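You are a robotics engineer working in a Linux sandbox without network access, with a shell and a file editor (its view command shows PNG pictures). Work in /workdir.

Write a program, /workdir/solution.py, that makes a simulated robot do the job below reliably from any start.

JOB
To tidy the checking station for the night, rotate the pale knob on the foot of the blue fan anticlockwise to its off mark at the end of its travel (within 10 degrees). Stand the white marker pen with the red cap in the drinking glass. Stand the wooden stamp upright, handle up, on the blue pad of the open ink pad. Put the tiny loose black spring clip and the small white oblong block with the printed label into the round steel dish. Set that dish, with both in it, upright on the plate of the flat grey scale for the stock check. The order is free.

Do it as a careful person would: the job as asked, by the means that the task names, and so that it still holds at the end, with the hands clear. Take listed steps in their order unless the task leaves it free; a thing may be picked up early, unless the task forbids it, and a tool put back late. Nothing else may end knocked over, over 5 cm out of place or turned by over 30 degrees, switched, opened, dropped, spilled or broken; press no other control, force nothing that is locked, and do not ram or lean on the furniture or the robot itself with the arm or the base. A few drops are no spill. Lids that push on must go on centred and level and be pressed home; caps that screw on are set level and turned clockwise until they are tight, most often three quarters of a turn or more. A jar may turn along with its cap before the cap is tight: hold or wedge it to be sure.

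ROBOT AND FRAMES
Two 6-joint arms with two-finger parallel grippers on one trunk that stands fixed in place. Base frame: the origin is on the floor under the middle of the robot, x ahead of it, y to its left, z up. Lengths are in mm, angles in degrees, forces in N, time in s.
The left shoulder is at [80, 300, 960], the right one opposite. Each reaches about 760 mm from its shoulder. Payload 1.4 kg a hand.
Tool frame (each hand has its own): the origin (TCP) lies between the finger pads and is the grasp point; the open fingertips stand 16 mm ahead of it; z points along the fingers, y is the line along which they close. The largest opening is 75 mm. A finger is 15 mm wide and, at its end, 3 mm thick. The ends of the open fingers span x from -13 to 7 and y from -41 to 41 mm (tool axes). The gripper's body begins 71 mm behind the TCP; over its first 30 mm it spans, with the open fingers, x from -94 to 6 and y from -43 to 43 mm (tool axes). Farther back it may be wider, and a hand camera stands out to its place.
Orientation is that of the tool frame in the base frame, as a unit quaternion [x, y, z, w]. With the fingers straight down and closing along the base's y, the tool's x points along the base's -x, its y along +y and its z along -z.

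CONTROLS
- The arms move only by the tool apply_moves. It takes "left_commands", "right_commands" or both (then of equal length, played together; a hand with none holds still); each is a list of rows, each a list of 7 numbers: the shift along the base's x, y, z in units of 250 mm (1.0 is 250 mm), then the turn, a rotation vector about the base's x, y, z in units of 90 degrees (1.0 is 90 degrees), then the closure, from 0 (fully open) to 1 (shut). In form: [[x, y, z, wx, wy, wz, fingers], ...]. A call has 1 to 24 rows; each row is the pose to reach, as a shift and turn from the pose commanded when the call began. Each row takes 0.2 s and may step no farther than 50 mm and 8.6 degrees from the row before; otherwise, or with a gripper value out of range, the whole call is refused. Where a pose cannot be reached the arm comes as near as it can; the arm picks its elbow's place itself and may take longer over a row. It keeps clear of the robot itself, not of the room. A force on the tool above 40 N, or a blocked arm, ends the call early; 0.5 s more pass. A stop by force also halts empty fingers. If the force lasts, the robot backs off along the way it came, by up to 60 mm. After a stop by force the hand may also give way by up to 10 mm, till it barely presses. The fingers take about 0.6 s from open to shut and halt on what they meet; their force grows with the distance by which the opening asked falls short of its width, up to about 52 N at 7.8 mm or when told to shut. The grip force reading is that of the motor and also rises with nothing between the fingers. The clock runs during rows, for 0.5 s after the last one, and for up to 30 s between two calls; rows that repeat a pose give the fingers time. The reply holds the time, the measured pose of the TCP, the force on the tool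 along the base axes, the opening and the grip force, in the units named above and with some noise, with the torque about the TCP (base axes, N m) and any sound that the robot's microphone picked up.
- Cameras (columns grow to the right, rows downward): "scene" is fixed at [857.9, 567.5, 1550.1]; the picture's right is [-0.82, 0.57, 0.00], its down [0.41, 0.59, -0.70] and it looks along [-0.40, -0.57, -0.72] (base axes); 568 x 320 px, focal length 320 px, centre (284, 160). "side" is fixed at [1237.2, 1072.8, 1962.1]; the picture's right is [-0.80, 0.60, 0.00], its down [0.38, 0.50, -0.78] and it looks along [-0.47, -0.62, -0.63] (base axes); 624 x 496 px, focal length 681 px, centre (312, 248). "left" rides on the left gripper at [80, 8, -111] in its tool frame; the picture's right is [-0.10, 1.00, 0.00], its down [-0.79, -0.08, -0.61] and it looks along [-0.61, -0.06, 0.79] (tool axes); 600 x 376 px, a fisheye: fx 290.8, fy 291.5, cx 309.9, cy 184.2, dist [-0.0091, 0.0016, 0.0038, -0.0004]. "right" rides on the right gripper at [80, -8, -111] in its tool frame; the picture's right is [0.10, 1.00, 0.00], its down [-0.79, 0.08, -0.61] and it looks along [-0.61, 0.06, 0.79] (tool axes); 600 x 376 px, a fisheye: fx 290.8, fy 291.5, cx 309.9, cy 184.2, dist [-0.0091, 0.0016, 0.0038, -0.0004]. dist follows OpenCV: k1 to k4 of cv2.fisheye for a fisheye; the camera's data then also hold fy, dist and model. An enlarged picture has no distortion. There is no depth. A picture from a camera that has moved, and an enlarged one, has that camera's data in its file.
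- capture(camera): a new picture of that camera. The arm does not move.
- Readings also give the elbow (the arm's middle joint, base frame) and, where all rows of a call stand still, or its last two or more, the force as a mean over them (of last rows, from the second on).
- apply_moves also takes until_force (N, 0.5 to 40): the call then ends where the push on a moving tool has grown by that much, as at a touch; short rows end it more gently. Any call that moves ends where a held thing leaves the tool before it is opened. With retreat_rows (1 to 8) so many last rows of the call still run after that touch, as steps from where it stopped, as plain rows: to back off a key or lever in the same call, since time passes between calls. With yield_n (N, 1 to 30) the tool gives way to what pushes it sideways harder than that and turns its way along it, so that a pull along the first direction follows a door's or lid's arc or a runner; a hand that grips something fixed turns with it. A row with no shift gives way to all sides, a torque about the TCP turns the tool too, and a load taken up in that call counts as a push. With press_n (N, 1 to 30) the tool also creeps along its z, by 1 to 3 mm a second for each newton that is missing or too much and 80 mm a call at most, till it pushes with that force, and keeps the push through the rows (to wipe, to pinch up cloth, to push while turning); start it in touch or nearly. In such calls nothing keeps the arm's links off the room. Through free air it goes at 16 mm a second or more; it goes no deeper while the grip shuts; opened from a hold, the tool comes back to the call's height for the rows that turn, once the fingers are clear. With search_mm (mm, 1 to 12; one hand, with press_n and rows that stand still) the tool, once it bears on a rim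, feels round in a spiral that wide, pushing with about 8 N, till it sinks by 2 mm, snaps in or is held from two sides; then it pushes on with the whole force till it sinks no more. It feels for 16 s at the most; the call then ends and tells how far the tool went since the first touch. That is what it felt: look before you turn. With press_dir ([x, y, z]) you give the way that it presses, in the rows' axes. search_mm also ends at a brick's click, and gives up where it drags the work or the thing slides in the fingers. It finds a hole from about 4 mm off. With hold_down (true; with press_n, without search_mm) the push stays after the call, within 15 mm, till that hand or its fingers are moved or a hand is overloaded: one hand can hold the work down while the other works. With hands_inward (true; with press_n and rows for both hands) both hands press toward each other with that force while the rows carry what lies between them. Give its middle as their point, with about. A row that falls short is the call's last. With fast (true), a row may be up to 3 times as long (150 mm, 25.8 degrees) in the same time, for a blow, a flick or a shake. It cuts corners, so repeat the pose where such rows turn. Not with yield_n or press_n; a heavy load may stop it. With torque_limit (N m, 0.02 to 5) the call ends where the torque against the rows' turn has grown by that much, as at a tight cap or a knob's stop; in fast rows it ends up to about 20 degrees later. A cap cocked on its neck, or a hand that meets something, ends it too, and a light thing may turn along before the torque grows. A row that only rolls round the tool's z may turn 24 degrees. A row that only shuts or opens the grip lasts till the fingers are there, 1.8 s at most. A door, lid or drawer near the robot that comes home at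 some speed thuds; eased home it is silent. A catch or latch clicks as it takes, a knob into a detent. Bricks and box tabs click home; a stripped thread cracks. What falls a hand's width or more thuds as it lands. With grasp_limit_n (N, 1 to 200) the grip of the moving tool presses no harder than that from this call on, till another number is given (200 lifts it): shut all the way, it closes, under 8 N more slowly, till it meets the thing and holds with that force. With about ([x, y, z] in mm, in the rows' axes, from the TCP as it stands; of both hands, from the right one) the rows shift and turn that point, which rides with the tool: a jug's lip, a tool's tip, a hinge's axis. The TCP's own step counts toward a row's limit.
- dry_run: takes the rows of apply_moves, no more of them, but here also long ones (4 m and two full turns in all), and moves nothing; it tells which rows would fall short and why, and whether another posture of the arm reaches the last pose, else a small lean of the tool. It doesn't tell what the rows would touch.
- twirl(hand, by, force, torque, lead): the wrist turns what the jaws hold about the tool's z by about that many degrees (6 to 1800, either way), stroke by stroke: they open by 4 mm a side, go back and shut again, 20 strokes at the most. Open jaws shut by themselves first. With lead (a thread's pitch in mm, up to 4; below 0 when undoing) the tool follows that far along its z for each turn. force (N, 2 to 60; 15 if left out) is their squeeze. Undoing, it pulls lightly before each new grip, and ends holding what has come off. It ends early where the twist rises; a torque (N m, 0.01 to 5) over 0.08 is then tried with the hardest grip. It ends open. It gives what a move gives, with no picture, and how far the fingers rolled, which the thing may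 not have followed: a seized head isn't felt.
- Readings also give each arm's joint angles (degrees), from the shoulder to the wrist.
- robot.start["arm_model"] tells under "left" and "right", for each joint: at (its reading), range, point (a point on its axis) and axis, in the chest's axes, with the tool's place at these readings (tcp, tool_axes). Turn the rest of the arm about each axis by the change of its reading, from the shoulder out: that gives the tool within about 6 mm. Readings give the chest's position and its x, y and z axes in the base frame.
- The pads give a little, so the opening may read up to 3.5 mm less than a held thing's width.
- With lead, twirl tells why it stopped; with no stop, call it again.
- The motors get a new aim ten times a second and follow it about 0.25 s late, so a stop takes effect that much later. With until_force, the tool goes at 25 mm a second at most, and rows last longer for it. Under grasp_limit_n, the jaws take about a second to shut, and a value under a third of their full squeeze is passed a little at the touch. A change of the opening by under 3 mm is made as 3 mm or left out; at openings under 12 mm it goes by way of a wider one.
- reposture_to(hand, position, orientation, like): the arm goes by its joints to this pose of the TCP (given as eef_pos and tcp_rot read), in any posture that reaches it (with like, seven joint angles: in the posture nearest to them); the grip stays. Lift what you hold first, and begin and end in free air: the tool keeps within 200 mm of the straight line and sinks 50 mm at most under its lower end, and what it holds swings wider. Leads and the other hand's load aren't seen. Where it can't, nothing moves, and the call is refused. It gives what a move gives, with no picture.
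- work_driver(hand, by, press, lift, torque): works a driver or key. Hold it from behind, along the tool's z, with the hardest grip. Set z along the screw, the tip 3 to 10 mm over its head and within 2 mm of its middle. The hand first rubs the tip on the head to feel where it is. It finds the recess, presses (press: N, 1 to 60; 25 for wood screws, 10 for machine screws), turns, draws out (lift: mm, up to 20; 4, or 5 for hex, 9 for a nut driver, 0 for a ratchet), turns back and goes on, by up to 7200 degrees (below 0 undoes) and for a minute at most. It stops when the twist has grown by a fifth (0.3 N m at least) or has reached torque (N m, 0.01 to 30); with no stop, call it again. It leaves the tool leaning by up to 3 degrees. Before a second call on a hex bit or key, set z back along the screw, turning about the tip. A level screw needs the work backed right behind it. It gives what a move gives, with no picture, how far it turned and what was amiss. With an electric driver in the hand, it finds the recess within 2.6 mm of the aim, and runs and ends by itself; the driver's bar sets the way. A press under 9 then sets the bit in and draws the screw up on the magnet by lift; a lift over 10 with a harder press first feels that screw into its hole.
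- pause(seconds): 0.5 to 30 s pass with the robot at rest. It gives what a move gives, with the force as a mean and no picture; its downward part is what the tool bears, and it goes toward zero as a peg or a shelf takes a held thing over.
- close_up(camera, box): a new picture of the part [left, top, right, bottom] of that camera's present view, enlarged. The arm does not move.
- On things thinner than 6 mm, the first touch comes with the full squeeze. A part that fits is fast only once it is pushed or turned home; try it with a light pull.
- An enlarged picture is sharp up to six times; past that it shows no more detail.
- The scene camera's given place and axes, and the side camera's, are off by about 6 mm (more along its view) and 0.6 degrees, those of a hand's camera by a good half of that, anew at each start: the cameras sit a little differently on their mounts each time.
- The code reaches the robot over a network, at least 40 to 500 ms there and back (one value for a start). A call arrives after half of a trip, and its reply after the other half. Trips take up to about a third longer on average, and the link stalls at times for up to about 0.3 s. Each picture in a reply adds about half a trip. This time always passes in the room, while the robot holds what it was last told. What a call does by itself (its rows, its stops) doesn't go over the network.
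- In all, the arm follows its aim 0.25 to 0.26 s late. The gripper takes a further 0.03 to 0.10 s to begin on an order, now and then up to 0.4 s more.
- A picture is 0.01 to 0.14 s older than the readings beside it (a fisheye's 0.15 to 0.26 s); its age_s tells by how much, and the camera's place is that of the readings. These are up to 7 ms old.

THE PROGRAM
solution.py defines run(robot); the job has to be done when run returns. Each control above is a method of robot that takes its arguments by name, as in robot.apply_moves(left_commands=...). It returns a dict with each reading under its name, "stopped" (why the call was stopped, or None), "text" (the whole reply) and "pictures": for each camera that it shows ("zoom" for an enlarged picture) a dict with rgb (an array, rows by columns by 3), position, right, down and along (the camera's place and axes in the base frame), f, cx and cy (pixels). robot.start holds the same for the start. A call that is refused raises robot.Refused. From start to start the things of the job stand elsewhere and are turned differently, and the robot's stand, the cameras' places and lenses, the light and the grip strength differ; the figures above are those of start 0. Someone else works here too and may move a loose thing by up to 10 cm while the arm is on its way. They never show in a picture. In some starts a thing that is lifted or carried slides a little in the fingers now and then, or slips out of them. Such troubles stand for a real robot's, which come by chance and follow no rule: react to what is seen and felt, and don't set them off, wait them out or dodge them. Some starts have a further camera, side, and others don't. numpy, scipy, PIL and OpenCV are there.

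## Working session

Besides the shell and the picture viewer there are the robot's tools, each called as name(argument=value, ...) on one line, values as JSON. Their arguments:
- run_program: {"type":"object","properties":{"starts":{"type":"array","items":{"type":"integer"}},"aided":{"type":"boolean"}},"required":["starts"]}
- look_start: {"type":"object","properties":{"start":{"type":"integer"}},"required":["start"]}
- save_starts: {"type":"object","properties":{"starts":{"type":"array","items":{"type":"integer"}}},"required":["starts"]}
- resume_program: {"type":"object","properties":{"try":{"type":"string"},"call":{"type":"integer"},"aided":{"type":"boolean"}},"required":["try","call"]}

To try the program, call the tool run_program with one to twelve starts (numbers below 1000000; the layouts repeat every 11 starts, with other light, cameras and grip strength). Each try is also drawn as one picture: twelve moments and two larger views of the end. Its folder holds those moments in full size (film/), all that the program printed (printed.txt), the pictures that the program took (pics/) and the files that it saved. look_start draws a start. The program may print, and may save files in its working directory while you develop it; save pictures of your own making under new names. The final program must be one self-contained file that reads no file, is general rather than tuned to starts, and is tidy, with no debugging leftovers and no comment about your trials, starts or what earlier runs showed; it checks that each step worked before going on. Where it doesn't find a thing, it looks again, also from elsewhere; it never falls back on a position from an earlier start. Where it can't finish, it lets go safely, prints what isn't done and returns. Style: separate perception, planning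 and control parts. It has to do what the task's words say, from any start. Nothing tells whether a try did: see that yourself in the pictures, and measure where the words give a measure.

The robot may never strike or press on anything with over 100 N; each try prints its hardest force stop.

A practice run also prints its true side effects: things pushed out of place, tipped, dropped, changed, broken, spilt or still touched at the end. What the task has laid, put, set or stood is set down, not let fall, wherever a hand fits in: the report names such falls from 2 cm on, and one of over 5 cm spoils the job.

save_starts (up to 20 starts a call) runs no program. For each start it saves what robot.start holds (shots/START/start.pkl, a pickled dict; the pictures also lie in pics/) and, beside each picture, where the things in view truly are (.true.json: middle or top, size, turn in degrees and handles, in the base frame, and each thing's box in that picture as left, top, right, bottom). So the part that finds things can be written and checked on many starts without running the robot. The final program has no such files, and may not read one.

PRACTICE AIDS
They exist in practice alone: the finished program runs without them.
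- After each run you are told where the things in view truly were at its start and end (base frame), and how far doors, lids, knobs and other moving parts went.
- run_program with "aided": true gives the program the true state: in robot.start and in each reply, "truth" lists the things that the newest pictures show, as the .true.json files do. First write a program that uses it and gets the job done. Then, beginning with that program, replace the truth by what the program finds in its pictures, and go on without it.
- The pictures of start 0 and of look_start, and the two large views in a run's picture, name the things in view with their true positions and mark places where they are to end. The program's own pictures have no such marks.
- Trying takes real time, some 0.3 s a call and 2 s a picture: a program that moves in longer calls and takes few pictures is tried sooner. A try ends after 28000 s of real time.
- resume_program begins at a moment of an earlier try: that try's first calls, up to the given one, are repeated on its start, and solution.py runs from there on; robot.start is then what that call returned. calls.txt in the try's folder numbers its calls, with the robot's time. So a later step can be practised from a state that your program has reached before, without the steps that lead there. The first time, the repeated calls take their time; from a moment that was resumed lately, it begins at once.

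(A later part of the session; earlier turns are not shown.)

run_program(starts=[104,105,111,112], aided=true)

```text
start 104: the program ran to its end; ended at 304 s after 171 calls; force stops 0; side effects: none; picture: runs/010_start104/film.png
truly, at the start (base frame, mm): desk fan speed dial middle [743.0, -127.0, 807.0], turned to 80.0 degrees (shut 0.0, open 120.0); marker pen middle [426.0, 263.0, 769.0], turned -143.0 degrees; tumbler middle [672.0, 127.0, 806.0], turned 114.0 degrees; rubber stamp middle [439.0, 363.0, 799.0], turned -65.0 degrees; ink pad top [443.0, 116.0, 774.0], turned -76.0 degrees; spare clip middle [652.0, 0.0, 767.0], turned -90.0 degrees; steel parts dish middle [470.0, -282.0, 781.0], turned 75.0 degrees; LED driver middle [600.0, -230.0, 771.0], turned -90.0 degrees; check scale pan top [503.0, -50.0, 778.0], turned -90.0 degrees; check scale tare button middle [399.0, -105.0, 779.0], slid to -0.0 (shut 0.0, open 2.0); ink pad middle [478.0, 125.0, 768.0], turned -76.0 degrees; check scale middle [485.0, -50.0, 769.0], turned -90.0 degrees; spring clip middle [683.0, 473.0, 783.0], turned to -0.0 degrees (shut 0.0, open 145.0); downlight housing middle [665.0, 550.0, 780.0], turned -77.0 degrees; housing's polybag middle [682.0, 538.0, 775.0]; desk fan middle [783.0, -184.0, 959.0], turned -145.0 degrees
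truly, at the end (base frame, mm): desk fan speed dial middle [743.0, -127.0, 807.0], turned to 0.3 degrees (shut 0.0, open 120.0); marker pen middle [426.0, 263.0, 769.0], turned -143.0 degrees; tumbler middle [672.0, 127.0, 806.0], turned 114.0 degrees; rubber stamp middle [439.0, 363.0, 799.0], turned -65.0 degrees; ink pad top [443.0, 116.0, 774.0], turned -76.0 degrees; spare clip middle [652.0, 0.0, 767.0], turned -90.0 degrees; steel parts dish middle [470.0, -282.0, 781.0], turned 75.0 degrees; LED driver middle [600.0, -230.0, 771.0], turned -90.0 degrees; check scale pan top [503.0, -50.0, 778.0], turned -90.0 degrees; check scale tare button middle [399.0, -105.0, 779.0], slid to -0.0 (shut 0.0, open 2.0); ink pad middle [478.0, 125.0, 768.0], turned -76.0 degrees
truly, parts that move: desk fan speed dial turns from 0 (shut) to 120 (open) degrees: 80 at the start, 0 to 80 on the way, 0.3 at the end; check scale tare button slides from 0 (shut) to 2 (open) mm: -0 at the start, -0 to -0 on the way, -0 at the end; spring clip turns from 0 (shut) to 145 (open) degrees: -0 at the start, -0 to -0 on the way, -0 at the end; desk fan vanes turns from 0 (shut) to 180 (open) degrees: 26115.8 at the start, 26115.8 to 528963 on the way, 528963 at the end; clear key slides from 0 (shut) to 7 (open) mm: -0 at the start, -0 to -0 on the way, -0 at the end; spring clip turns from 0 (shut) to 145 (open) degrees: -0 at the start, -0 to -0 on the way, -0 at the end; spring clip turns from 0 (shut) to 145 (open) degrees: -0 at the start, -0 to -0 on the way, -0 at the end; count key slides from 0 (shut) to 7 (open) mm: -0 at the start, -0 to -0 on the way, -0 at the end

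start 105: the program ran to its end; ended at 244 s after 149 calls; force stops 0; side effects: none; picture: runs/010_start105/film.png
truly, at the start (base frame, mm): desk fan speed dial middle [693.0, -277.0, 807.0], turned to 80.0 degrees (shut 0.0, open 120.0); marker pen middle [330.0, 20.0, 769.0], turned -90.0 degrees; tumbler middle [620.0, 123.0, 806.0], turned 99.0 degrees; crate stand middle [102.0, 1765.0, 305.0], turned -90.0 degrees; rubber stamp middle [328.0, 184.0, 799.0], turned -111.0 degrees; ink pad top [431.0, 54.0, 774.0], turned -89.0 degrees; spare clip middle [602.0, -150.0, 767.0], turned -90.0 degrees; steel parts dish middle [376.0, -414.0, 781.0], turned -113.0 degrees; LED driver middle [527.0, -369.0, 771.0], turned -94.0 degrees; check scale pan top [453.0, -200.0, 778.0], turned -90.0 degrees; check scale tare button middle [349.0, -255.0, 779.0], slid to -0.0 (shut 0.0, open 2.0); check scale middle [435.0, -200.0, 769.0], turned -90.0 degrees; spring clip middle [633.0, 323.0, 783.0], turned to -0.0 degrees (shut 0.0, open 145.0); downlight housing middle [615.0, 400.0, 780.0], turned -77.0 degrees; housing's polybag middle [632.0, 388.0, 775.0]; ink pad middle [467.0, 55.0, 768.0], turned -89.0 degrees
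truly, at the end (base frame, mm): desk fan speed dial middle [693.0, -277.0, 807.0], turned to 0.7 degrees (shut 0.0, open 120.0); marker pen middle [330.0, 20.0, 769.0], turned -90.0 degrees; tumbler middle [620.0, 123.0, 806.0], turned 99.0 degrees; crate stand middle [102.0, 1765.0, 305.0], turned -90.0 degrees; rubber stamp middle [328.0, 184.0, 799.0], turned -111.0 degrees; ink pad top [431.0, 54.0, 774.0], turned -89.0 degrees; spare clip middle [602.0, -150.0, 767.0], turned -90.0 degrees; steel parts dish middle [376.0, -414.0, 781.0], turned -113.0 degrees; LED driver middle [527.0, -369.0, 771.0], turned -94.0 degrees; check scale pan top [453.0, -200.0, 778.0], turned -90.0 degrees; check scale tare button middle [349.0, -255.0, 779.0], slid to -0.0 (shut 0.0, open 2.0); check scale middle [435.0, -200.0, 769.0], turned -90.0 degrees; downlight housing middle [615.0, 400.0, 780.0], turned -77.0 degrees
truly, parts that move: desk fan speed dial turns from 0 (shut) to 120 (open) degrees: 80 at the start, 0 to 80 on the way, 0.7 at the end; check scale tare button slides from 0 (shut) to 2 (open) mm: -0 at the start, -0 to -0 on the way, -0 at the end; spring clip turns from 0 (shut) to 145 (open) degrees: -0 at the start, -0 to -0 on the way, -0 at the end; clear key slides from 0 (shut) to 7 (open) mm: -0 at the start, -0 to -0 on the way, -0 at the end; count key slides from 0 (shut) to 7 (open) mm: -0 at the start, -0 to -0 on the way, -0 at the end; desk fan vanes turns from 0 (shut) to 180 (open) degrees: 26166.4 at the start, 26166.4 to 484661 on the way, 484661 at the end; spring clip turns from 0 (shut) to 145 (open) degrees: -0 at the start, -0 to -0 on the way, -0 at the end; spring clip turns from 0 (shut) to 145 (open) degrees: -0 at the start,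 -0 to -0 on the way, -0 at the end

start 111: the program ran to its end; ended at 328 s after 219 calls; force stops 0; side effects: none; picture: runs/010_start111/film.png
truly, at the start (base frame, mm): desk fan speed dial middle [743.0, -127.0, 807.0], turned to 80.0 degrees (shut 0.0, open 120.0); marker pen middle [410.0, 225.0, 769.0], turned -171.0 degrees; tumbler middle [702.0, 205.0, 806.0], turned -127.0 degrees; rubber stamp middle [528.0, 242.0, 799.0], turned -83.0 degrees; ink pad top [481.0, 113.0, 774.0], turned -88.0 degrees; spare clip middle [652.0, 0.0, 767.0], turned -90.0 degrees; steel parts dish middle [428.0, -282.0, 781.0], turned 170.0 degrees; LED driver middle [572.0, -198.0, 771.0], turned 103.0 degrees; check scale pan top [503.0, -50.0, 778.0], turned -90.0 degrees; check scale tare button middle [399.0, -105.0, 779.0], slid to -0.0 (shut 0.0, open 2.0); ink pad middle [517.0, 114.0, 768.0], turned -88.0 degrees; check scale middle [485.0, -50.0, 769.0], turned -90.0 degrees; spring clip middle [683.0, 473.0, 783.0], turned to -0.0 degrees (shut 0.0, open 145.0); downlight housing middle [665.0, 550.0, 780.0], turned -77.0 degrees; housing's polybag middle [682.0, 538.0, 775.0]; desk fan middle [783.0, -184.0, 959.0], turned -145.0 degrees
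truly, at the end (base frame, mm): desk fan speed dial middle [743.0, -127.0, 807.0], turned to 22.8 degrees (shut 0.0, open 120.0); marker pen middle [410.0, 225.0, 769.0], turned -171.0 degrees; tumbler middle [702.0, 205.0, 806.0], turned -127.0 degrees; rubber stamp middle [528.0, 242.0, 799.0], turned -83.0 degrees; ink pad top [481.0, 113.0, 774.0], turned -88.0 degrees; spare clip middle [652.0, 0.0, 767.0], turned -90.0 degrees; steel parts dish middle [428.0, -282.0, 781.0], turned 170.0 degrees; LED driver middle [572.0, -198.0, 771.0], turned 103.0 degrees; check scale pan top [503.0, -50.0, 778.0], turned -90.0 degrees; clear key middle [726.0, -29.0, 818.0], slid to -0.0 (shut 0.0, open 7.0); desk fan middle [783.0, -184.0, 959.0], turned -145.0 degrees; count key middle [726.0, 5.0, 818.0], slid to -0.0 (shut 0.0, open 7.0); desk fan vanes middle [759.0, -150.0, 1025.0], turned to 776123.5 degrees (shut 0.0, open 180.0); check scale middle [485.0, -50.0, 769.0], turned -90.0 degrees; check scale tare button middle [399.0, -105.0, 779.0], slid to -0.0 (shut 0.0, open 2.0); ink pad middle [517.0, 114.0, 768.0], turned -88.0 degrees
truly, parts that move: desk fan speed dial turns from 0 (shut) to 120 (open) degrees: 80 at the start, 22.4 to 80 on the way, 22.8 at the end; check scale tare button slides from 0 (shut) to 2 (open) mm: -0 at the start, -0 to -0 on the way, -0 at the end; spring clip turns from 0 (shut) to 145 (open) degrees: -0 at the start, -0 to -0 on the way, -0 at the end; desk fan vanes turns from 0 (shut) to 180 (open) degrees: 25989.5 at the start, 25989.5 to 776124 on the way, 776124 at the end; clear key slides from 0 (shut) to 7 (open) mm: -0 at the start, -0 to -0 on the way, -0 at the end; spring clip turns from 0 (shut) to 145 (open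) degrees: -0 at the start, -0 to -0 on the way, -0 at the end; spring clip turns from 0 (shut) to 145 (open) degrees: -0 at the start, -0 to -0 on the way, -0 at the end; count key slides from 0 (shut) to 7 (open) mm: -0 at the start, -0 to -0 on the way, -0 at the end
327s knob: the knob stays 23 degrees from the mark
CRASH ~~~~~^^^^^^^^^^^^^^^^^^^^^^^^^^^^^^^^^^^^^^^^^^^^^^^^^^^^^^^^^^^^^^^^^^^^^^^^^^^^^^^^^^^^^^^^^^^^^^^^^^^^^^^^^^^^^^^^^^^^^^^^^^^^^^^^^^^^^^^^^^^^^^^^^^^^^^^^^^^^^^^^^^^^^^^^^^^^^^^^^^^^^^^^^^^^^^^
_pickle.PicklingError: Can't pickle <class '<run_path>.Clutter'>: import of module '<run_path>' failed

start 112: the program ran to its end; ended at 286 s after 175 calls; force stops 0; side effects: none; picture: runs/010_start112/film.png
truly, at the start (base frame, mm): desk fan speed dial middle [743.0, -177.0, 807.0], turned to 80.0 degrees (shut 0.0, open 120.0); marker pen middle [441.0, 243.0, 769.0], turned 105.0 degrees; tumbler middle [703.0, 211.0, 806.0], turned -75.0 degrees; rubber stamp middle [590.0, 257.0, 799.0], turned -87.0 degrees; ink pad top [476.0, 97.0, 774.0], turned -118.0 degrees; spare clip middle [652.0, -50.0, 767.0], turned -90.0 degrees; steel parts dish middle [430.0, -318.0, 781.0], turned -11.0 degrees; LED driver middle [563.0, -317.0, 771.0], turned 84.0 degrees; check scale pan top [503.0, -100.0, 778.0], turned -90.0 degrees; check scale tare button middle [399.0, -155.0, 779.0], slid to -0.0 (shut 0.0, open 2.0); check scale middle [485.0, -100.0, 769.0], turned -90.0 degrees; ink pad middle [508.0, 80.0, 768.0], turned -118.0 degrees; spring clip middle [683.0, 423.0, 783.0], turned to -0.0 degrees (shut 0.0, open 145.0); downlight housing middle [665.0, 500.0, 780.0], turned -77.0 degrees; housing's polybag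 middle [682.0, 488.0, 775.0]; spring clip middle [647.0, 577.0, 783.0], turned to -0.0 degrees (shut 0.0, open 145.0)
truly, at the end (base frame, mm): desk fan speed dial middle [743.0, -177.0, 807.0], turned to 0.2 degrees (shut 0.0, open 120.0); marker pen middle [441.0, 243.0, 769.0], turned 105.0 degrees; tumbler middle [703.0, 211.0, 806.0], turned -75.0 degrees; rubber stamp middle [590.0, 257.0, 799.0], turned -87.0 degrees; ink pad top [476.0, 97.0, 774.0], turned -118.0 degrees; spare clip middle [652.0, -50.0, 767.0], turned -90.0 degrees; steel parts dish middle [430.0, -318.0, 781.0], turned -11.0 degrees; LED driver middle [563.0, -317.0, 771.0], turned 84.0 degrees; check scale pan top [503.0, -100.0, 778.0], turned -90.0 degrees; check scale tare button middle [399.0, -155.0, 779.0], slid to -0.0 (shut 0.0, open 2.0)
truly, parts that move: desk fan speed dial turns from 0 (shut) to 120 (open) degrees: 80 at the start, -0 to 80 on the way, 0.2 at the end; check scale tare button slides from 0 (shut) to 2 (open) mm: -0 at the start, -0 to -0 on the way, -0 at the end; spring clip turns from 0 (shut) to 145 (open) degrees: -0 at the start, -0 to -0 on the way, -0 at the end; spring clip turns from 0 (shut) to 145 (open) degrees: -0 at the start, -0 to -0 on the way, -0 at the end; desk fan vanes turns from 0 (shut) to 180 (open) degrees: 26040 at the start, 26040 to 588181 on the way, 588181 at the end; clear key slides from 0 (shut) to 7 (open) mm: -0 at the start, -0 to -0 on the way, -0 at the end; count key slides from 0 (shut) to 7 (open) mm: -0 at the start, -0 to -0 on the way, -0 at the end; spring clip turns from 0 (shut) to 145 (open) degrees: -0 at the start, -0 to -0 on the way, -0 at the end
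```

```bash
cd /workdir; ls; ls runs | tail -20; wc -l src/*.py dev/*.py; cat /tmp/kl.py
```

```text
build.py
dev
pics
runs
shots
solution.py
src
start0
tools
v
007_start101
007_start102
007_start103
007_start104
007_start105
007_start106
007_start107
007_start108
007_start109
007_start110
008_start100
008_start104
008_start105
009_start100
009_start104
009_start105
010_start104
010_start105
010_start111
010_start112
   252 src/a_geometry.py
   375 src/b_cameras.py
   556 src/c_things.py
   353 src/d_planning.py
   233 src/e_control.py
   356 src/f_job.py
    14 dev/knob.py
    41 dev/survey.py
   105 dev/trace.py
  2285 total
import sys,re
for f in sys.argv[1:]:
    print(f); line=''
    for l in open(f):
        m=re.search(r'left (\S+) off \[(.*?)\] F (\S+) felt \[(.*?),(.*?),',l)
        if m: o=[float(x) for x in m[2].split()]; line+=f" {m[1]}/{o[0]:.0f},{o[1]:.0f},{o[2]:.0f}/{float(m[4]):.0f},{float(m[5]):.0f}"
        elif 'click' in l: line+=' CLICK'
        elif 'read_knob' in l:
            if line: print('   ',line)
            if line or not 'first' in dir(): print('  true',l.split('true')[1].strip()); first=1
            line=''
```

```bash
cd /workdir; cat src/a_geometry.py src/b_cameras.py
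```

```text
"""Tidy the checking station: fan off, pen in the glass, stamp on its pad, parts in the dish, dish on the scale.

The parts of this file, in order: geometry and the robot's model, perception (cameras, self-calibration,
finding things), planning (obstacles, grasps, routes), control (the hands) and the job itself.
Lengths are in mm and angles in radians. Poses are 4 x 4 matrices in the base frame.
"""
import contextlib
import copy
import itertools
from dataclasses import dataclass, field
from functools import cached_property

import cv2
import numpy as np
from scipy.spatial import ConvexHull
from scipy.spatial.transform import Rotation

BENCH = 760.0
SIDES = ("left", "right")
FULL_OPENING = 75.0
X, Y, Z = np.eye(3)
DEG = np.pi / 180


class Trouble(Exception):
    """A step cannot go on as planned."""


# ======================================================================================================
# Geometry and the robot's model
# ======================================================================================================

def unit(vectors):
    return vectors / (np.linalg.norm(vectors, axis=-1, keepdims=True) + 1e-12)


def shift(offset):
    offset = np.asarray(offset, float)
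    pose = np.tile(np.eye(4), offset.shape[:-1] + (1, 1))
    pose[..., :3, 3] = offset
    return pose


def twist(vector):
    """The turn by a rotation vector, as a pose."""
    vector = np.asarray(vector, float)
    pose = np.tile(np.eye(4), vector.shape[:-1] + (1, 1))
    pose[..., :3, :3] = Rotation.from_rotvec(vector.reshape(-1, 3)).as_matrix().reshape(vector.shape + (3,))
    return pose


def turn(axis, angle):
    return twist(np.asarray(angle, float)[..., None] * axis)


def rotation_between(start, end):
    """The rotation vector, in base axes, that turns one pose's axes into the other's."""
    change = end[..., :3, :3] @ np.swapaxes(start[..., :3, :3], -1, -2)
    return Rotation.from_matrix(change.reshape(-1, 3, 3)).as_rotvec().reshape(change.shape[:-1])


def apply(pose, points):
    """Points (n x 3) moved by a pose, or by each of many."""
    return points @ np.swapaxes(pose[..., :3, :3], -1, -2) + pose[..., None, :3, 3]


def inverse(pose):
    return np.linalg.inv(pose)


def moved(pose, offset):
    return shift(offset) @ pose


def pivoted(pose, point, vector):
    """A pose turned about a point by a rotation vector."""
    return shift(point) @ twist(vector) @ shift(-point) @ pose


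def pose_gap(first, second):
    """How far two poses are apart, with a radian counting as 100 mm."""
    return np.linalg.norm((first - second)[..., :3, :] * (70, 70, 70, 1), axis=(-2, -1))


def yaw_of(pose):
    return np.arctan2(pose[..., 1, 0], pose[..., 0, 0])


def heading(yaw):
    return np.stack([np.cos(yaw), np.sin(yaw), np.zeros_like(yaw)], -1)


def wrap(angle, period=2 * np.pi):
    return (angle + period / 2) % period - period / 2


def between(start, end, shares):
    """Poses on the straight way from one pose to another."""
    shares = np.asarray(shares, float)[:, None]
    poses = twist(shares * rotation_between(start, end)) @ start
    poses[:, :3, 3] = start[:3, 3] + shares * (end[:3, 3] - start[:3, 3])
    return poses


def tool_axes(yaw, pitch, roll=0.0):
    """Fingers that lean from straight down by pitch toward the heading yaw, rolled about themselves."""
    return turn(Z, yaw) @ turn(Y, np.pi - np.asarray(pitch)) @ turn(Z, roll)


def combinations(*ranges):
    """One flat array for each range, which together run through all their combinations."""
    return [grid.ravel() for grid in np.meshgrid(*ranges, indexing="ij")]


def degrees(first, last, step):
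    return np.arange(first, last + step / 2, step) * DEG


def box_corners(low, high):
    return np.array(list(itertools.product(*zip(low, high))), float)


def circle(radius, height, count=36):
    return radius * heading(np.arange(count) * 2 * np.pi / count) + height * Z


class Chain:
    """An arm's kinematics: a turning base, three joints in one plane, and a wrist whose axes meet."""

    SQUARE = np.radians([0, 0, 90, 0, 90, 0])
    PLAIN_AXES = np.array([Z, Y, Y, Y, Z, X])
    MASSES = np.array([0, 1.4, 1.0, 0.45, 0.4, 0.7])

    def __init__(self, model, chest):
        self.base = np.eye(4)
        self.live = [i for i, axis in enumerate(model["axis"]) if any(axis)]
        self.limits = np.radians(model["range"])[self.live]
        self.points = np.array(model["point"])[self.live] + chest
        self.axes = unit(np.array(model["axis"], float)[self.live])
        tool = shift(np.add(model["tcp"], chest))
        tool[:3, :3] = np.transpose(model["tool_axes"])
        links = self.links(2 * self.SQUARE - np.radians(model["at"])[self.live])
        self.points = apply(links, self.points[:, None])[:, 0]
        self.axes = np.round(np.einsum("jab,jb->ja", links[:, :3, :3], self.axes))
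        self.tool = links[5] @ tool
        self.tool[:3, :3] = np.round(self.tool[:3, :3])
        self.points[:, 1] = self.tool[1, 3] = self.points[0, 1]
        self.wrist = np.array([self.points[4, 0], self.points[0, 1], self.points[5, 2]])
        self.centres = np.vstack([(self.points[:4] + self.points[1:5]) / 2, self.points[5],
                                  apply(self.tool, np.array([[-35, 0, -90]]))])

    def links(self, joints):
        """How each link has moved since the square posture."""
        motion, links = self.base, []
        for j, (point, axis) in enumerate(zip(self.points, self.axes)):
            motion = motion @ shift(point) @ turn(axis, joints[..., j] - self.SQUARE[j]) @ shift(-point)
            links.append(motion)
        return np.stack(links, -3)

    def forward(self, joints):
        return self.links(joints)[..., 5, :, :] @ self.tool

    def solve(self, pose):
        """The joints for tool poses, and the room left to the nearest joint limit (below 0: out of reach)."""
        motion = inverse(self.base) @ pose @ inverse(self.tool)
        wrist = apply(motion, self.wrist[None])[..., 0, :] - self.points[0]
        swing = np.arctan2(wrist[..., 1], wrist[..., 0])
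        m = turn(Z, -swing) @ motion
        pitch = np.arctan2(-m[..., 2, 0], m[..., 0, 0])
        shoulder, upper, fore = np.diff(self.points[:4], axis=0)
        hand = self.wrist[0] - self.points[3, 0]
        out = np.hypot(wrist[..., 0], wrist[..., 1]) - hand * np.cos(pitch) - shoulder[0]
        up = wrist[..., 2] + hand * np.sin(pitch) - shoulder[2]
        a, b = np.linalg.norm(upper), np.linalg.norm(fore)
        cosine = (out ** 2 + up ** 2 - a ** 2 - b ** 2) / (2 * a * b)
        bend = np.arccos(np.clip(cosine, -1, 1))
        lean = np.arctan2(out, up) - np.arctan2(b * np.sin(bend), a + b * np.cos(bend))
        elbow = bend - np.arctan2(fore[0], fore[2])
        plain = np.stack([swing, lean, elbow, wrap(pitch - lean - elbow), np.arcsin(np.clip(m[..., 1, 0], -1, 1)),
                          np.arctan2(-m[..., 1, 2], m[..., 1, 1])], -1)
        joints = self.SQUARE + plain * np.sum(self.axes * self.PLAIN_AXES, -1)
        room = np.minimum(joints - self.limits[:, 0], self.limits[:, 1] - joints).min(-1)
        return joints, np.minimum(room, (bend - 12 * DEG) / 2)

    def jacobian(self, joints, point):
        """How a point riding on the tool shifts (rows 0 to 2) and turns (3 to 5) with each joint."""
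        links = self.links(joints)
        axes = np.einsum("...jab,jb->...ja", links[..., :3, :3], self.axes)
        levers = point[..., None, :] - apply(links, self.points[:, None])[..., 0, :]
        return np.swapaxes(np.concatenate(np.broadcast_arrays(np.cross(axes, levers), axes), -1), -1, -2)

    def weight(self, joints):
        """The torque (N m) of the arm's own weight on each joint."""
        centres = apply(self.links(joints), self.centres[:, None])[..., 0, :]
        lifts = self.jacobian(joints[..., None, :], centres)[..., 2, :]
        return -9.81e-3 * np.sum(lifts * self.MASSES[:, None] * np.tri(6), -2)


FINGER_SLICES = ((16, -7, 3), (6, -17, 5), (-5, -27, 7), (-18, -40, 13), (-31, -52, 18), (-44, -65, 24),
                 (-57, -96, 31), (-72, -98, 32))
PALM_SLICES = ((-68, -98, 10, 50), (-80, -98, 10, 50), (-93, -98, 10, 50), (-94, -74, -14, 30), (-120, -74, -14, 30))
FINGER_EDGE = 6.0


def gripper_slices(opening):
    """Both fingers and the palm, each as a row of rectangles across the tool's z."""
    fingers = [np.array([box_corners((back, side * opening / 2, z), (FINGER_EDGE, side * (opening / 2 + thick), z))[::2]
                         for z, back, thick in FINGER_SLICES]) for side in (-1, 1)]
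    palm = np.array([box_corners((low, -half, z), (high, half, z))[::2] for z, low, high, half in PALM_SLICES])
    return fingers + [palm]


def finger_points(opening, reach=-75):
    """Points along the edges and faces of both fingers, back to the depth reach."""
    points = []
    for slices in gripper_slices(opening)[:2]:
        slices = np.concatenate([slices, (slices[:-1] + slices[1:])[:5] / 2])
        for corners in slices[slices[:, 0, 2] >= reach]:
            for share in np.linspace(0, 1, 2 + int((corners[2, 0] - corners[0, 0]) / 25)):
                points.extend(corners[:2] + share * (corners[2:] - corners[:2]))
    return np.array(points)


class Body:
    """An arm's bulk, as balls on its links."""

    def __init__(self, chain, lens):
        self.chain = chain
        cube = apply(lens, box_corners((-9, -9, -22), (9, 9, -4)))
        stalk = np.linspace((-10, 0, -121), cube.mean(0), 7)
        palm = np.array(list(itertools.product((-86, -58, -30, -2), (-38, -13, 13, 38), (-81,))))
        motor = np.linspace((-44, 0, -110), (-44, 0, -185), 4)
        self.on_tool = self.balls((cube, 4), (stalk, 6), (palm, 14), (np.array([[-84, 0, -102]]), 18), (motor, 32))
        joints = chain.points
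        self.on_links = {1: self.balls((np.linspace(joints[1], joints[2], 6), 50), (joints[2:3], 62)),
                         2: self.balls((np.linspace(joints[2], joints[3], 6), 42)),
                         3: self.balls((chain.wrist + np.outer((48, 75), Z), 40))}

    @staticmethod
    def balls(*groups):
        return (np.vstack([centres for centres, _ in groups]),
                np.concatenate([np.full(len(centres), float(radius)) for centres, radius in groups]))

    def bulk(self, joints):
        """The centres and radii of the balls of everything but the fingers."""
        links = self.chain.links(joints)
        groups = [(links[..., 5, :, :] @ self.chain.tool, self.on_tool)]
        groups += [(links[..., link, :, :], balls) for link, balls in self.on_links.items()]
        return (np.concatenate([apply(pose, centres) for pose, (centres, _) in groups], -2),
                np.concatenate([radii for _, (_, radii) in groups]))


# ======================================================================================================
# Perception: cameras and self-calibration
# ======================================================================================================

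def camera_pose(picture):
    pose = shift(picture["position"])
    axes = np.transpose([picture["right"], picture["down"], picture["along"]])
    pose[:3, :3] = Rotation.from_matrix(axes).as_matrix()
    return pose


def blur(image, sigma):
    return cv2.GaussianBlur(image, (0, 0), sigma)


def sample(image, pixels):
    """An image's values at an array (rows x columns x 2) of pixel positions; 0 outside of it."""
    return cv2.remap(image, np.clip(pixels, -9e3, 9e3).astype(np.float32), None, cv2.INTER_LINEAR)


def fill_hull(image, pixels, value):
    cv2.fillConvexPoly(image, cv2.convexHull(np.clip(pixels, -3e3, 3e3).round().astype(np.int32)), value)


def square(size):
    return np.ones((size, size), np.uint8)


def bench_wood(rgb):
    """Which pixels have the bench's brown."""
    red, green, blue = cv2.split(np.log(blur(rgb.astype(np.float32), 1.0) + 4))
    return (red - green > 0.13) & (red - green < 0.6) & (green - blue > 0.06) & (green - blue < 0.6) & (red > 3.5)


@dataclass
class Grid:
    """Square cells over a rectangle of the base frame's plan; rows run along x."""

    low: np.ndarray
    high: np.ndarray
    cell: float

    @property
    def shape(self):
        return tuple(np.ceil((self.high - self.low) / self.cell).astype(int))

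    def places(self, cells):
        return self.low + self.cell * np.asarray(cells, float)

    def pixels(self, points):
        return ((points[..., :2] - self.low) / self.cell)[..., ::-1]


@dataclass(eq=False)
class Station:
    """A place from which pictures were taken: as read, and as best known."""

    read: np.ndarray
    pose: np.ndarray
    side: str = None
    joints: np.ndarray = None
    drift: np.ndarray = None


class Balance:
    """Takes a camera's brightness and colour cast out of its pictures, by the colour that it sees the bench in."""

    WOOD = np.array([0, 0.21, 0.2])

    def __init__(self):
        self.offset = np.zeros(3, np.float32)

    def tints(self, rgb):
        """Log brightness over that of the wood, log red over green and log green over blue."""
        mix = np.array([[1 / 3, 1, 0], [1 / 3, -1, 1], [1 / 3, 0, -1]], np.float32)
        return np.log(rgb.astype(np.float32) + 4) @ mix - self.offset

    def learn(self, views):
        grid, wood = Grid(np.array([340.0, -300.0]), np.array([780.0, 450.0]), 5.0), []
        for view in views:
            pixels, coarseness = view.plan_pixels(grid, BENCH)
            seen = (sample(view.clear * bench_wood(view.rgb), pixels) > 0.99) & (coarseness < 4)
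            wood.append(sample(view.rgb, pixels)[seen])
        self.offset += np.median(self.tints(np.vstack(wood)), 0) - self.WOOD


class View:
    """A picture, with its lens and the station that it was taken from."""

    def __init__(self, picture, station, balance):
        self.balance = balance
        self.rgb = np.ascontiguousarray(picture["rgb"][..., :3], np.uint8)
        self.station = station
        self.focal = np.array([picture["f"], picture.get("fy", picture["f"])])
        self.centre = np.array([picture["cx"], picture["cy"]]) - 0.5
        self.bend = np.array(picture["dist"]) if picture.get("model") == "fisheye" else None
        self.size = np.array(self.rgb.shape[1::-1])
        self.clear = cv2.erode((self.rgb.max(-1) > 0).astype(np.float32), square(5), borderValue=0)

    @property
    def place(self):
        return self.station.pose[:3, 3]

    def tints(self, pixels, stride):
        """The balanced tints at pixel positions that lie about stride pixels apart."""
        return self.balance.tints(sample(blur(self.rgb, max(0.45 * stride, 0.6)), pixels))

    def shows(self, corners):
        """The share of a box, given by its corners, that is in plain view."""
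        points = np.vstack([corners, (corners + corners.mean(0)) / 2])
        return sample(self.clear, self.project(points)[None]).mean()

    def stretch(self, angle):
        return 1 + angle ** 2 * np.polyval(self.bend[::-1], angle ** 2)

    def project(self, points):
        local = (points - self.place) @ self.station.pose[:3, :3]
        if self.bend is None:
            return local[..., :2] / np.maximum(local[..., 2:], 1.0) * self.focal + self.centre
        angle = np.minimum(np.arctan2(np.linalg.norm(local[..., :2], axis=-1, keepdims=True), local[..., 2:]), 2.0)
        return unit(local[..., :2]) * angle * self.stretch(angle) * self.focal + self.centre

    def rays(self, pixels):
        """The directions, in the camera's own axes, that pixels look along."""
        flat = (pixels - self.centre) / self.focal
        if self.bend is None:
            return unit(np.concatenate([flat, np.ones_like(flat[..., :1])], -1))
        angle = radius = np.linalg.norm(flat, axis=-1, keepdims=True)
        for _ in range(5):
            angle = radius / self.stretch(angle)
        return np.concatenate([unit(flat) * np.sin(angle), np.cos(angle)], -1)

    def plan_pixels(self, grid, height):
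        """Where the cells of a grid at some height lie in the picture, and how many mm a pixel spans there."""
        stride = 4
        rows, columns = grid.shape
        spans = [np.arange(-1, count // stride + 2) * stride + (stride - 1) / 2 for count in grid.shape]
        places = grid.places(np.stack(np.meshgrid(*spans, indexing="ij"), -1))
        points = np.dstack([places, np.full(places.shape[:2], height)])
        grain = np.sum((points - self.place) ** 2, -1) / max(self.place[2] - height, 1.0) / self.focal[0]
        coarse = np.dstack([self.project(points), grain]).astype(np.float32)
        fine = cv2.resize(coarse, None, fx=stride, fy=stride)[stride:stride + rows, stride:stride + columns]
        return fine[..., :2], fine[..., 2]

    def hide_balls(self, centres, radii):
        distances = np.linalg.norm(centres - self.place, axis=-1)
        ahead = (centres - self.place) @ self.station.pose[:3, 2] > 0.3 * distances
        sizes = 1.15 * self.focal[0] * (radii + 4) / distances
        for pixel, size in zip(self.project(centres[ahead]), sizes[ahead]):
            cv2.circle(self.clear, tuple(int(p) for p in pixel), int(size) + 1, 0, -1)

    def hide_hulls(self, hulls, margin):
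        """Marks convex bodies as standing in the way, with a margin in mm."""
        for hull in hulls:
            if np.min((hull - self.place) @ self.station.pose[:3, 2]) > 5:
                grown = hull[:, None] + apply(self.station.pose, circle(margin, 0, 8)) - self.place
                fill_hull(self.clear, self.project(grown.reshape(-1, 3)), 0)


class ArmErrors:
    """How an arm and its camera truly stand, against what the motors read.

    Each joint is off by a constant, gives under its load and has some play. The camera sits a little off its mount,
    and so does the arm's base.
    """

    USUAL = np.r_[np.radians([[0] * 6, [0, 0.03, 0.12, 0.15, 0.1, 0.12], [-0.12, 0, 0, 0, -0.06, 0]]).ravel(),
                  np.zeros(9), np.radians([0, -0.9, 0])]
    SPREAD = np.r_[np.radians([[1.2, 0.6, 0.7, 2.5, 2.2, 3], [0.01, 0.03, 0.08, 0.15, 0.12, 0.1],
                               [0.03, 0.01, 0.01, 0.02, 0.04, 0.04]]).ravel(),
                   2.5, 2.5, 3, np.radians([0.35] * 3), 2, 2, 2, np.radians([0.3, 0.4, 0.1])]

    def __init__(self, nominal, lens):
        self.nominal, self.chain, self.lens = nominal, copy.copy(nominal), lens
        self.values = np.zeros(len(self.USUAL))
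        self.change(self.USUAL)
        self.sightings = []

    def change(self, step):
        self.values += step
        foot = self.chain.points[0]
        self.chain.base = shift(foot + self.values[24:27]) @ twist(self.values[27:]) @ shift(-foot)

    def causes(self, joints, drift):
        return np.stack(np.broadcast_arrays(1.0, self.nominal.weight(joints), drift), -2)

    def deviation(self, joints, drift):
        """True minus read joint angles; drift is the way that each joint last moved."""
        return np.sum(self.values[:18].reshape(3, 6) * self.causes(joints, drift), -2)

    def mount(self):
        return self.lens @ shift(self.values[18:21]) @ twist(self.values[21:24])

    def camera(self, station):
        """The camera's pose at a station, and how it changes with the values."""
        joints = station.joints + self.deviation(station.joints, station.drift)
        tool = self.chain.forward(joints) @ inverse(self.nominal.forward(station.joints)) @ station.read @ inverse(self.lens)
        pose = tool @ self.mount()
        by_joint = self.chain.jacobian(joints, pose[:3, 3])
        by_base = np.eye(6)
        by_base[:3, 3:] = np.cross(np.eye(3), pose[:3, 3] - self.chain.points[0]).T
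        slopes = [by_joint * cause for cause in self.causes(station.joints, station.drift)]
        return pose, np.hstack(slopes + [np.kron(np.eye(2), pose[:3, :3]), by_base])

    def fingertip_misses(self):
        """How far (mm) each fingertip lies beside the ray that it was seen along, and the slopes of that."""
        for ray, tip in self.sightings:
            local = apply(inverse(self.mount()), tip[None])[0]
            across = np.eye(3) - np.outer(ray, ray)
            slopes = np.zeros((3, len(self.values)))
            slopes[:, 18:24] = np.c_[-across, across @ np.cross(np.eye(3), local)]
            yield across @ local, slopes


FINGERTIP = np.array([5.5, 1.5, 15.5])


def find_fingertips(views, lens, opening):
    """The rays to both fingertips, from pictures of the same dark fingers over different backgrounds."""
    view, sightings = views[0], []
    brightest = blur(np.max([other.rgb.mean(-1) for other in views], 0).astype(np.float32), 1.0)
    to_base = view.station.pose @ inverse(lens)
    for side in (-1, 1):
        tip = (FINGERTIP + opening / 2 * Y) * (1, side, 1)
        around = np.array([(0, 0, 0), (-10, side * 2, -22), (9, 0, 9), (5, -12, 5), (5, 12, 5)])
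        end, root, *outside = view.project(apply(to_base, tip + around))
        scale = view.focal[0] / np.linalg.norm(tip - lens[:3, 3])
        dark, *lights = sample(blur(brightest, 2.0), np.array([[root, *outside]]))[0]
        light = min(lights)
        labels = cv2.connectedComponents((brightest < (dark + light) / 2).astype(np.uint8))[1]
        column, row = np.clip(root.astype(int), 0, view.size - 1)
        pixels = np.argwhere((labels == labels[row, column]) & (labels > 0))[:, ::-1]
        pixels = pixels[np.linalg.norm(pixels - end, axis=-1) < 14 * scale]
        if light > 1.3 * dark and len(pixels):
            pixel = pixels[pixels[:, 1] <= pixels[:, 1].min() + 0.6 * scale].mean(0)
            if np.linalg.norm(pixel - end) < 10 * scale:
                sightings.append((view.rays(pixel), tip))
    return sightings


class Calibration:
    """Finds the true poses of cameras and arms by laying all pictures of the bench's grain over each other."""

    GRID = Grid(np.array([220.0, -620.0]), np.array([940.0, 680.0]), 1.5)
    PATCH = 13
    FIXED_SPREAD = np.r_[20, 20, 10, np.radians([0.8, 0.8, 1.2])]
    HAND_SPREAD = np.r_[0.5, 0.5, 0.5, np.radians([0.08] * 3)]

    def __init__(self, errors):
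        self.errors = errors
        self.stations = []
        self.grains = {}
        self.ties = {}

    def grain(self, view):
        """The wood's grain seen from above, where it is seen well, and the camera pose that this assumes."""
        wood = cv2.morphologyEx(bench_wood(view.rgb).astype(np.uint8), cv2.MORPH_CLOSE, square(3))
        pixels, coarseness = view.plan_pixels(self.GRID, BENCH)
        seen = (sample(cv2.erode(wood, square(5)) * view.clear, pixels) > 0.99) & (coarseness < 3.2)
        shade = np.log(view.rgb[..., :2].mean(-1, dtype=np.float32) + 10)
        if seen.any():
            shade = blur(shade, float(np.clip(0.6 / np.median(coarseness[seen]), 0.3, 3)))
        weight = seen.astype(np.float32)
        shade = sample(shade, pixels) * weight
        fine, broad = (blur(shade, sigma) / (blur(weight, sigma) + 1e-6) for sigma in (0.8, 4))
        band = (fine - broad) * weight
        band = band / (np.sqrt(blur(band * band, 5)) + 0.004)
        return np.clip(band * 30, -127, 127).astype(np.int8), seen, view.station.pose.copy()

    def match(self, first, second, search):
        """Pairs of rays, one from each view, to the same spots of the bench."""
        (image, seen, pose), (other, other_seen, other_pose) = self.grains[first], self.grains[second]
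        half, reach = self.PATCH, int(search / self.GRID.cell) + 1
        cover = cv2.blur((seen & other_seen).astype(np.float32), (2 * half + 1,) * 2)
        image, other = image.astype(np.float32), np.pad(other, reach).astype(np.float32)
        stride = 11 if (cover > 0.75).sum() < 25000 else 18
        found = []
        for i, j in np.argwhere(cover[half:-half:stride, half:-half:stride] > 0.75) * stride:
            window = other[i:i + 2 * (half + reach) + 1, j:j + 2 * (half + reach) + 1]
            fit = cv2.matchTemplate(window, image[i:i + 2 * half + 1, j:j + 2 * half + 1], cv2.TM_CCOEFF_NORMED)
            u, v = np.unravel_index(fit.argmax(), fit.shape)
            if fit[u, v] > 0.45 and 0 < min(u, v) and max(u, v) < 2 * reach:
                du, dv = ((a - c) / (2 * (a - 2 * b + c) - 1e-9) for a, b, c in (fit[u - 1:u + 2, v], fit[u, v - 1:v + 2]))
                found.append([(i + half, j + half), (i + half + u + du - reach, j + half + v + dv - reach)])
        if len(found) < 7:
            return None
        here, there = (np.ascontiguousarray(self.GRID.places(cells)) for cells in np.swapaxes(found, 0, 1))
        warp, good = cv2.estimateAffine2D(here, there, ransacReprojThreshold=1.3 + search / 25)
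        if warp is None or good.sum() < 7 or np.abs(warp[:, :2] - np.eye(2)).max() > 0.03 + search / 200:
            return None
        return [unit((np.insert(places[good[:, 0] > 0], 2, BENCH, 1) - at[:3, 3]) @ at[:3, :3])
                for places, at in ((here, pose), (there, other_pose))]

    def tie(self, view, search, most=6):
        """Ties a view to those others that share the most of the bench with it."""
        seen = self.grains[view][1][::4, ::4]
        shared = {other: np.sum(seen & grain[1][::4, ::4]) for other, grain in self.grains.items()
                  if other.station is not view.station}
        for other in sorted(shared, key=shared.get, reverse=True)[:most]:
            rays = self.match(view, other, search) if shared[other] > 120 else None
            self.ties.pop((other, view), None)
            self.ties.pop((view, other), None)
            if rays:
                self.ties[view, other] = rays

    def add(self, views, searches):
        """Takes in new views, with one round of matching for each search radius."""
        for view in views:
            if view.station not in self.stations:
                self.stations.append(view.station)
        for search in searches:
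            for view in views:
                self.grains[view] = self.grain(view)
            for view in views:
                self.tie(view, search)
            self.adjust(search)

    @staticmethod
    def bench_spots(station, rays):
        """Where rays meet the bench, and how those spots move with the camera."""
        rays = rays @ station.pose[:3, :3].T
        reach = rays * (BENCH - station.pose[2, 3]) / rays[:, 2:]
        by_shift = np.concatenate([np.tile(np.eye(2), (len(rays), 1, 1)), -rays[:, :2, None] / rays[:, 2:, None]], 2)
        return (station.pose[:3, 3] + reach)[:, :2], np.concatenate([by_shift, np.cross(reach[:, None], by_shift)], 2)

    def equations(self, tolerance):
        """Weighted residuals, each with its slopes and the unknowns (stations, then arms) that they belong to."""
        count = len(ArmErrors.USUAL)
        at = {station: 6 * i + np.arange(6) for i, station in enumerate(self.stations)}
        at.update({side: 6 * len(self.stations) + count * i + np.arange(count) for i, side in enumerate(SIDES)})
        for views, rays in self.ties.items():
            (here, slope), (there, other_slope) = (self.bench_spots(v.station, r) for v, r in zip(views, rays))
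            weight = 1 / np.sqrt(1 + np.sum((here - there) ** 2, -1, keepdims=True) / tolerance ** 2) / 0.9
            slopes = np.concatenate([slope, -other_slope], 2) * weight[..., None]
            yield ((here - there) * weight).ravel(), slopes.reshape(-1, 12), np.r_[at[views[0].station], at[views[1].station]]
        latest = {station.side: station for station in self.stations}
        for station in self.stations:
            if station.side:
                expected, slopes = self.errors[station.side].camera(station)
                spread = self.HAND_SPREAD * (0.3 if station is latest[station.side] else 1)
                slopes, unknowns = np.c_[np.eye(6), -slopes], np.r_[at[station], at[station.side]]
            else:
                expected, spread, slopes, unknowns = station.read, self.FIXED_SPREAD, np.eye(6), at[station]
            miss = np.r_[station.pose[:3, 3] - expected[:3, 3], rotation_between(expected, station.pose)]
            spread = spread * np.sqrt(1 + np.sum((miss / spread) ** 2) / (5 + 10 * tolerance) ** 2)
            yield miss / spread, slopes / spread[:, None], unknowns
        for side, errors in self.errors.items():
            yield (errors.values - errors.USUAL) / errors.SPREAD, np.diag(1 / errors.SPREAD), at[side]
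            for miss, slopes in errors.fingertip_misses():
                yield miss / 0.25, slopes / 0.25, at[side]

    def adjust(self, search):
        """Robust least squares over all stations and both arms' errors."""
        size = 6 * len(self.stations) + 2 * len(ArmErrors.USUAL)
        for tolerance in np.geomspace(search / 2, 0.5, 4 + int(search / 5)):
            normal, gradient = np.zeros((size, size)), np.zeros(size)
            for residuals, slopes, unknowns in self.equations(tolerance):
                normal[np.ix_(unknowns, unknowns)] += slopes.T @ slopes
                gradient[unknowns] += slopes.T @ residuals
            step = -np.linalg.solve(normal, gradient)
            for station, change in zip(self.stations, step.reshape(-1, 6)):
                station.pose = shift(station.pose[:3, 3] + change[:3]) @ twist(change[3:]) @ shift(-station.pose[:3, 3]) @ station.pose
            for side, change in zip(SIDES, step[6 * len(self.stations):].reshape(2, -1)):
                self.errors[side].change(change)

    def support(self, station):
        """How many spots of the bench agree with a station's pose."""
        count = 0
        for views, rays in self.ties.items():
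            if station in (views[0].station, views[1].station):
                here, there = (self.bench_spots(v.station, r)[0] for v, r in zip(views, rays))
                count += np.sum(np.linalg.norm(here - there, axis=-1) < 1.0)
        return count
```

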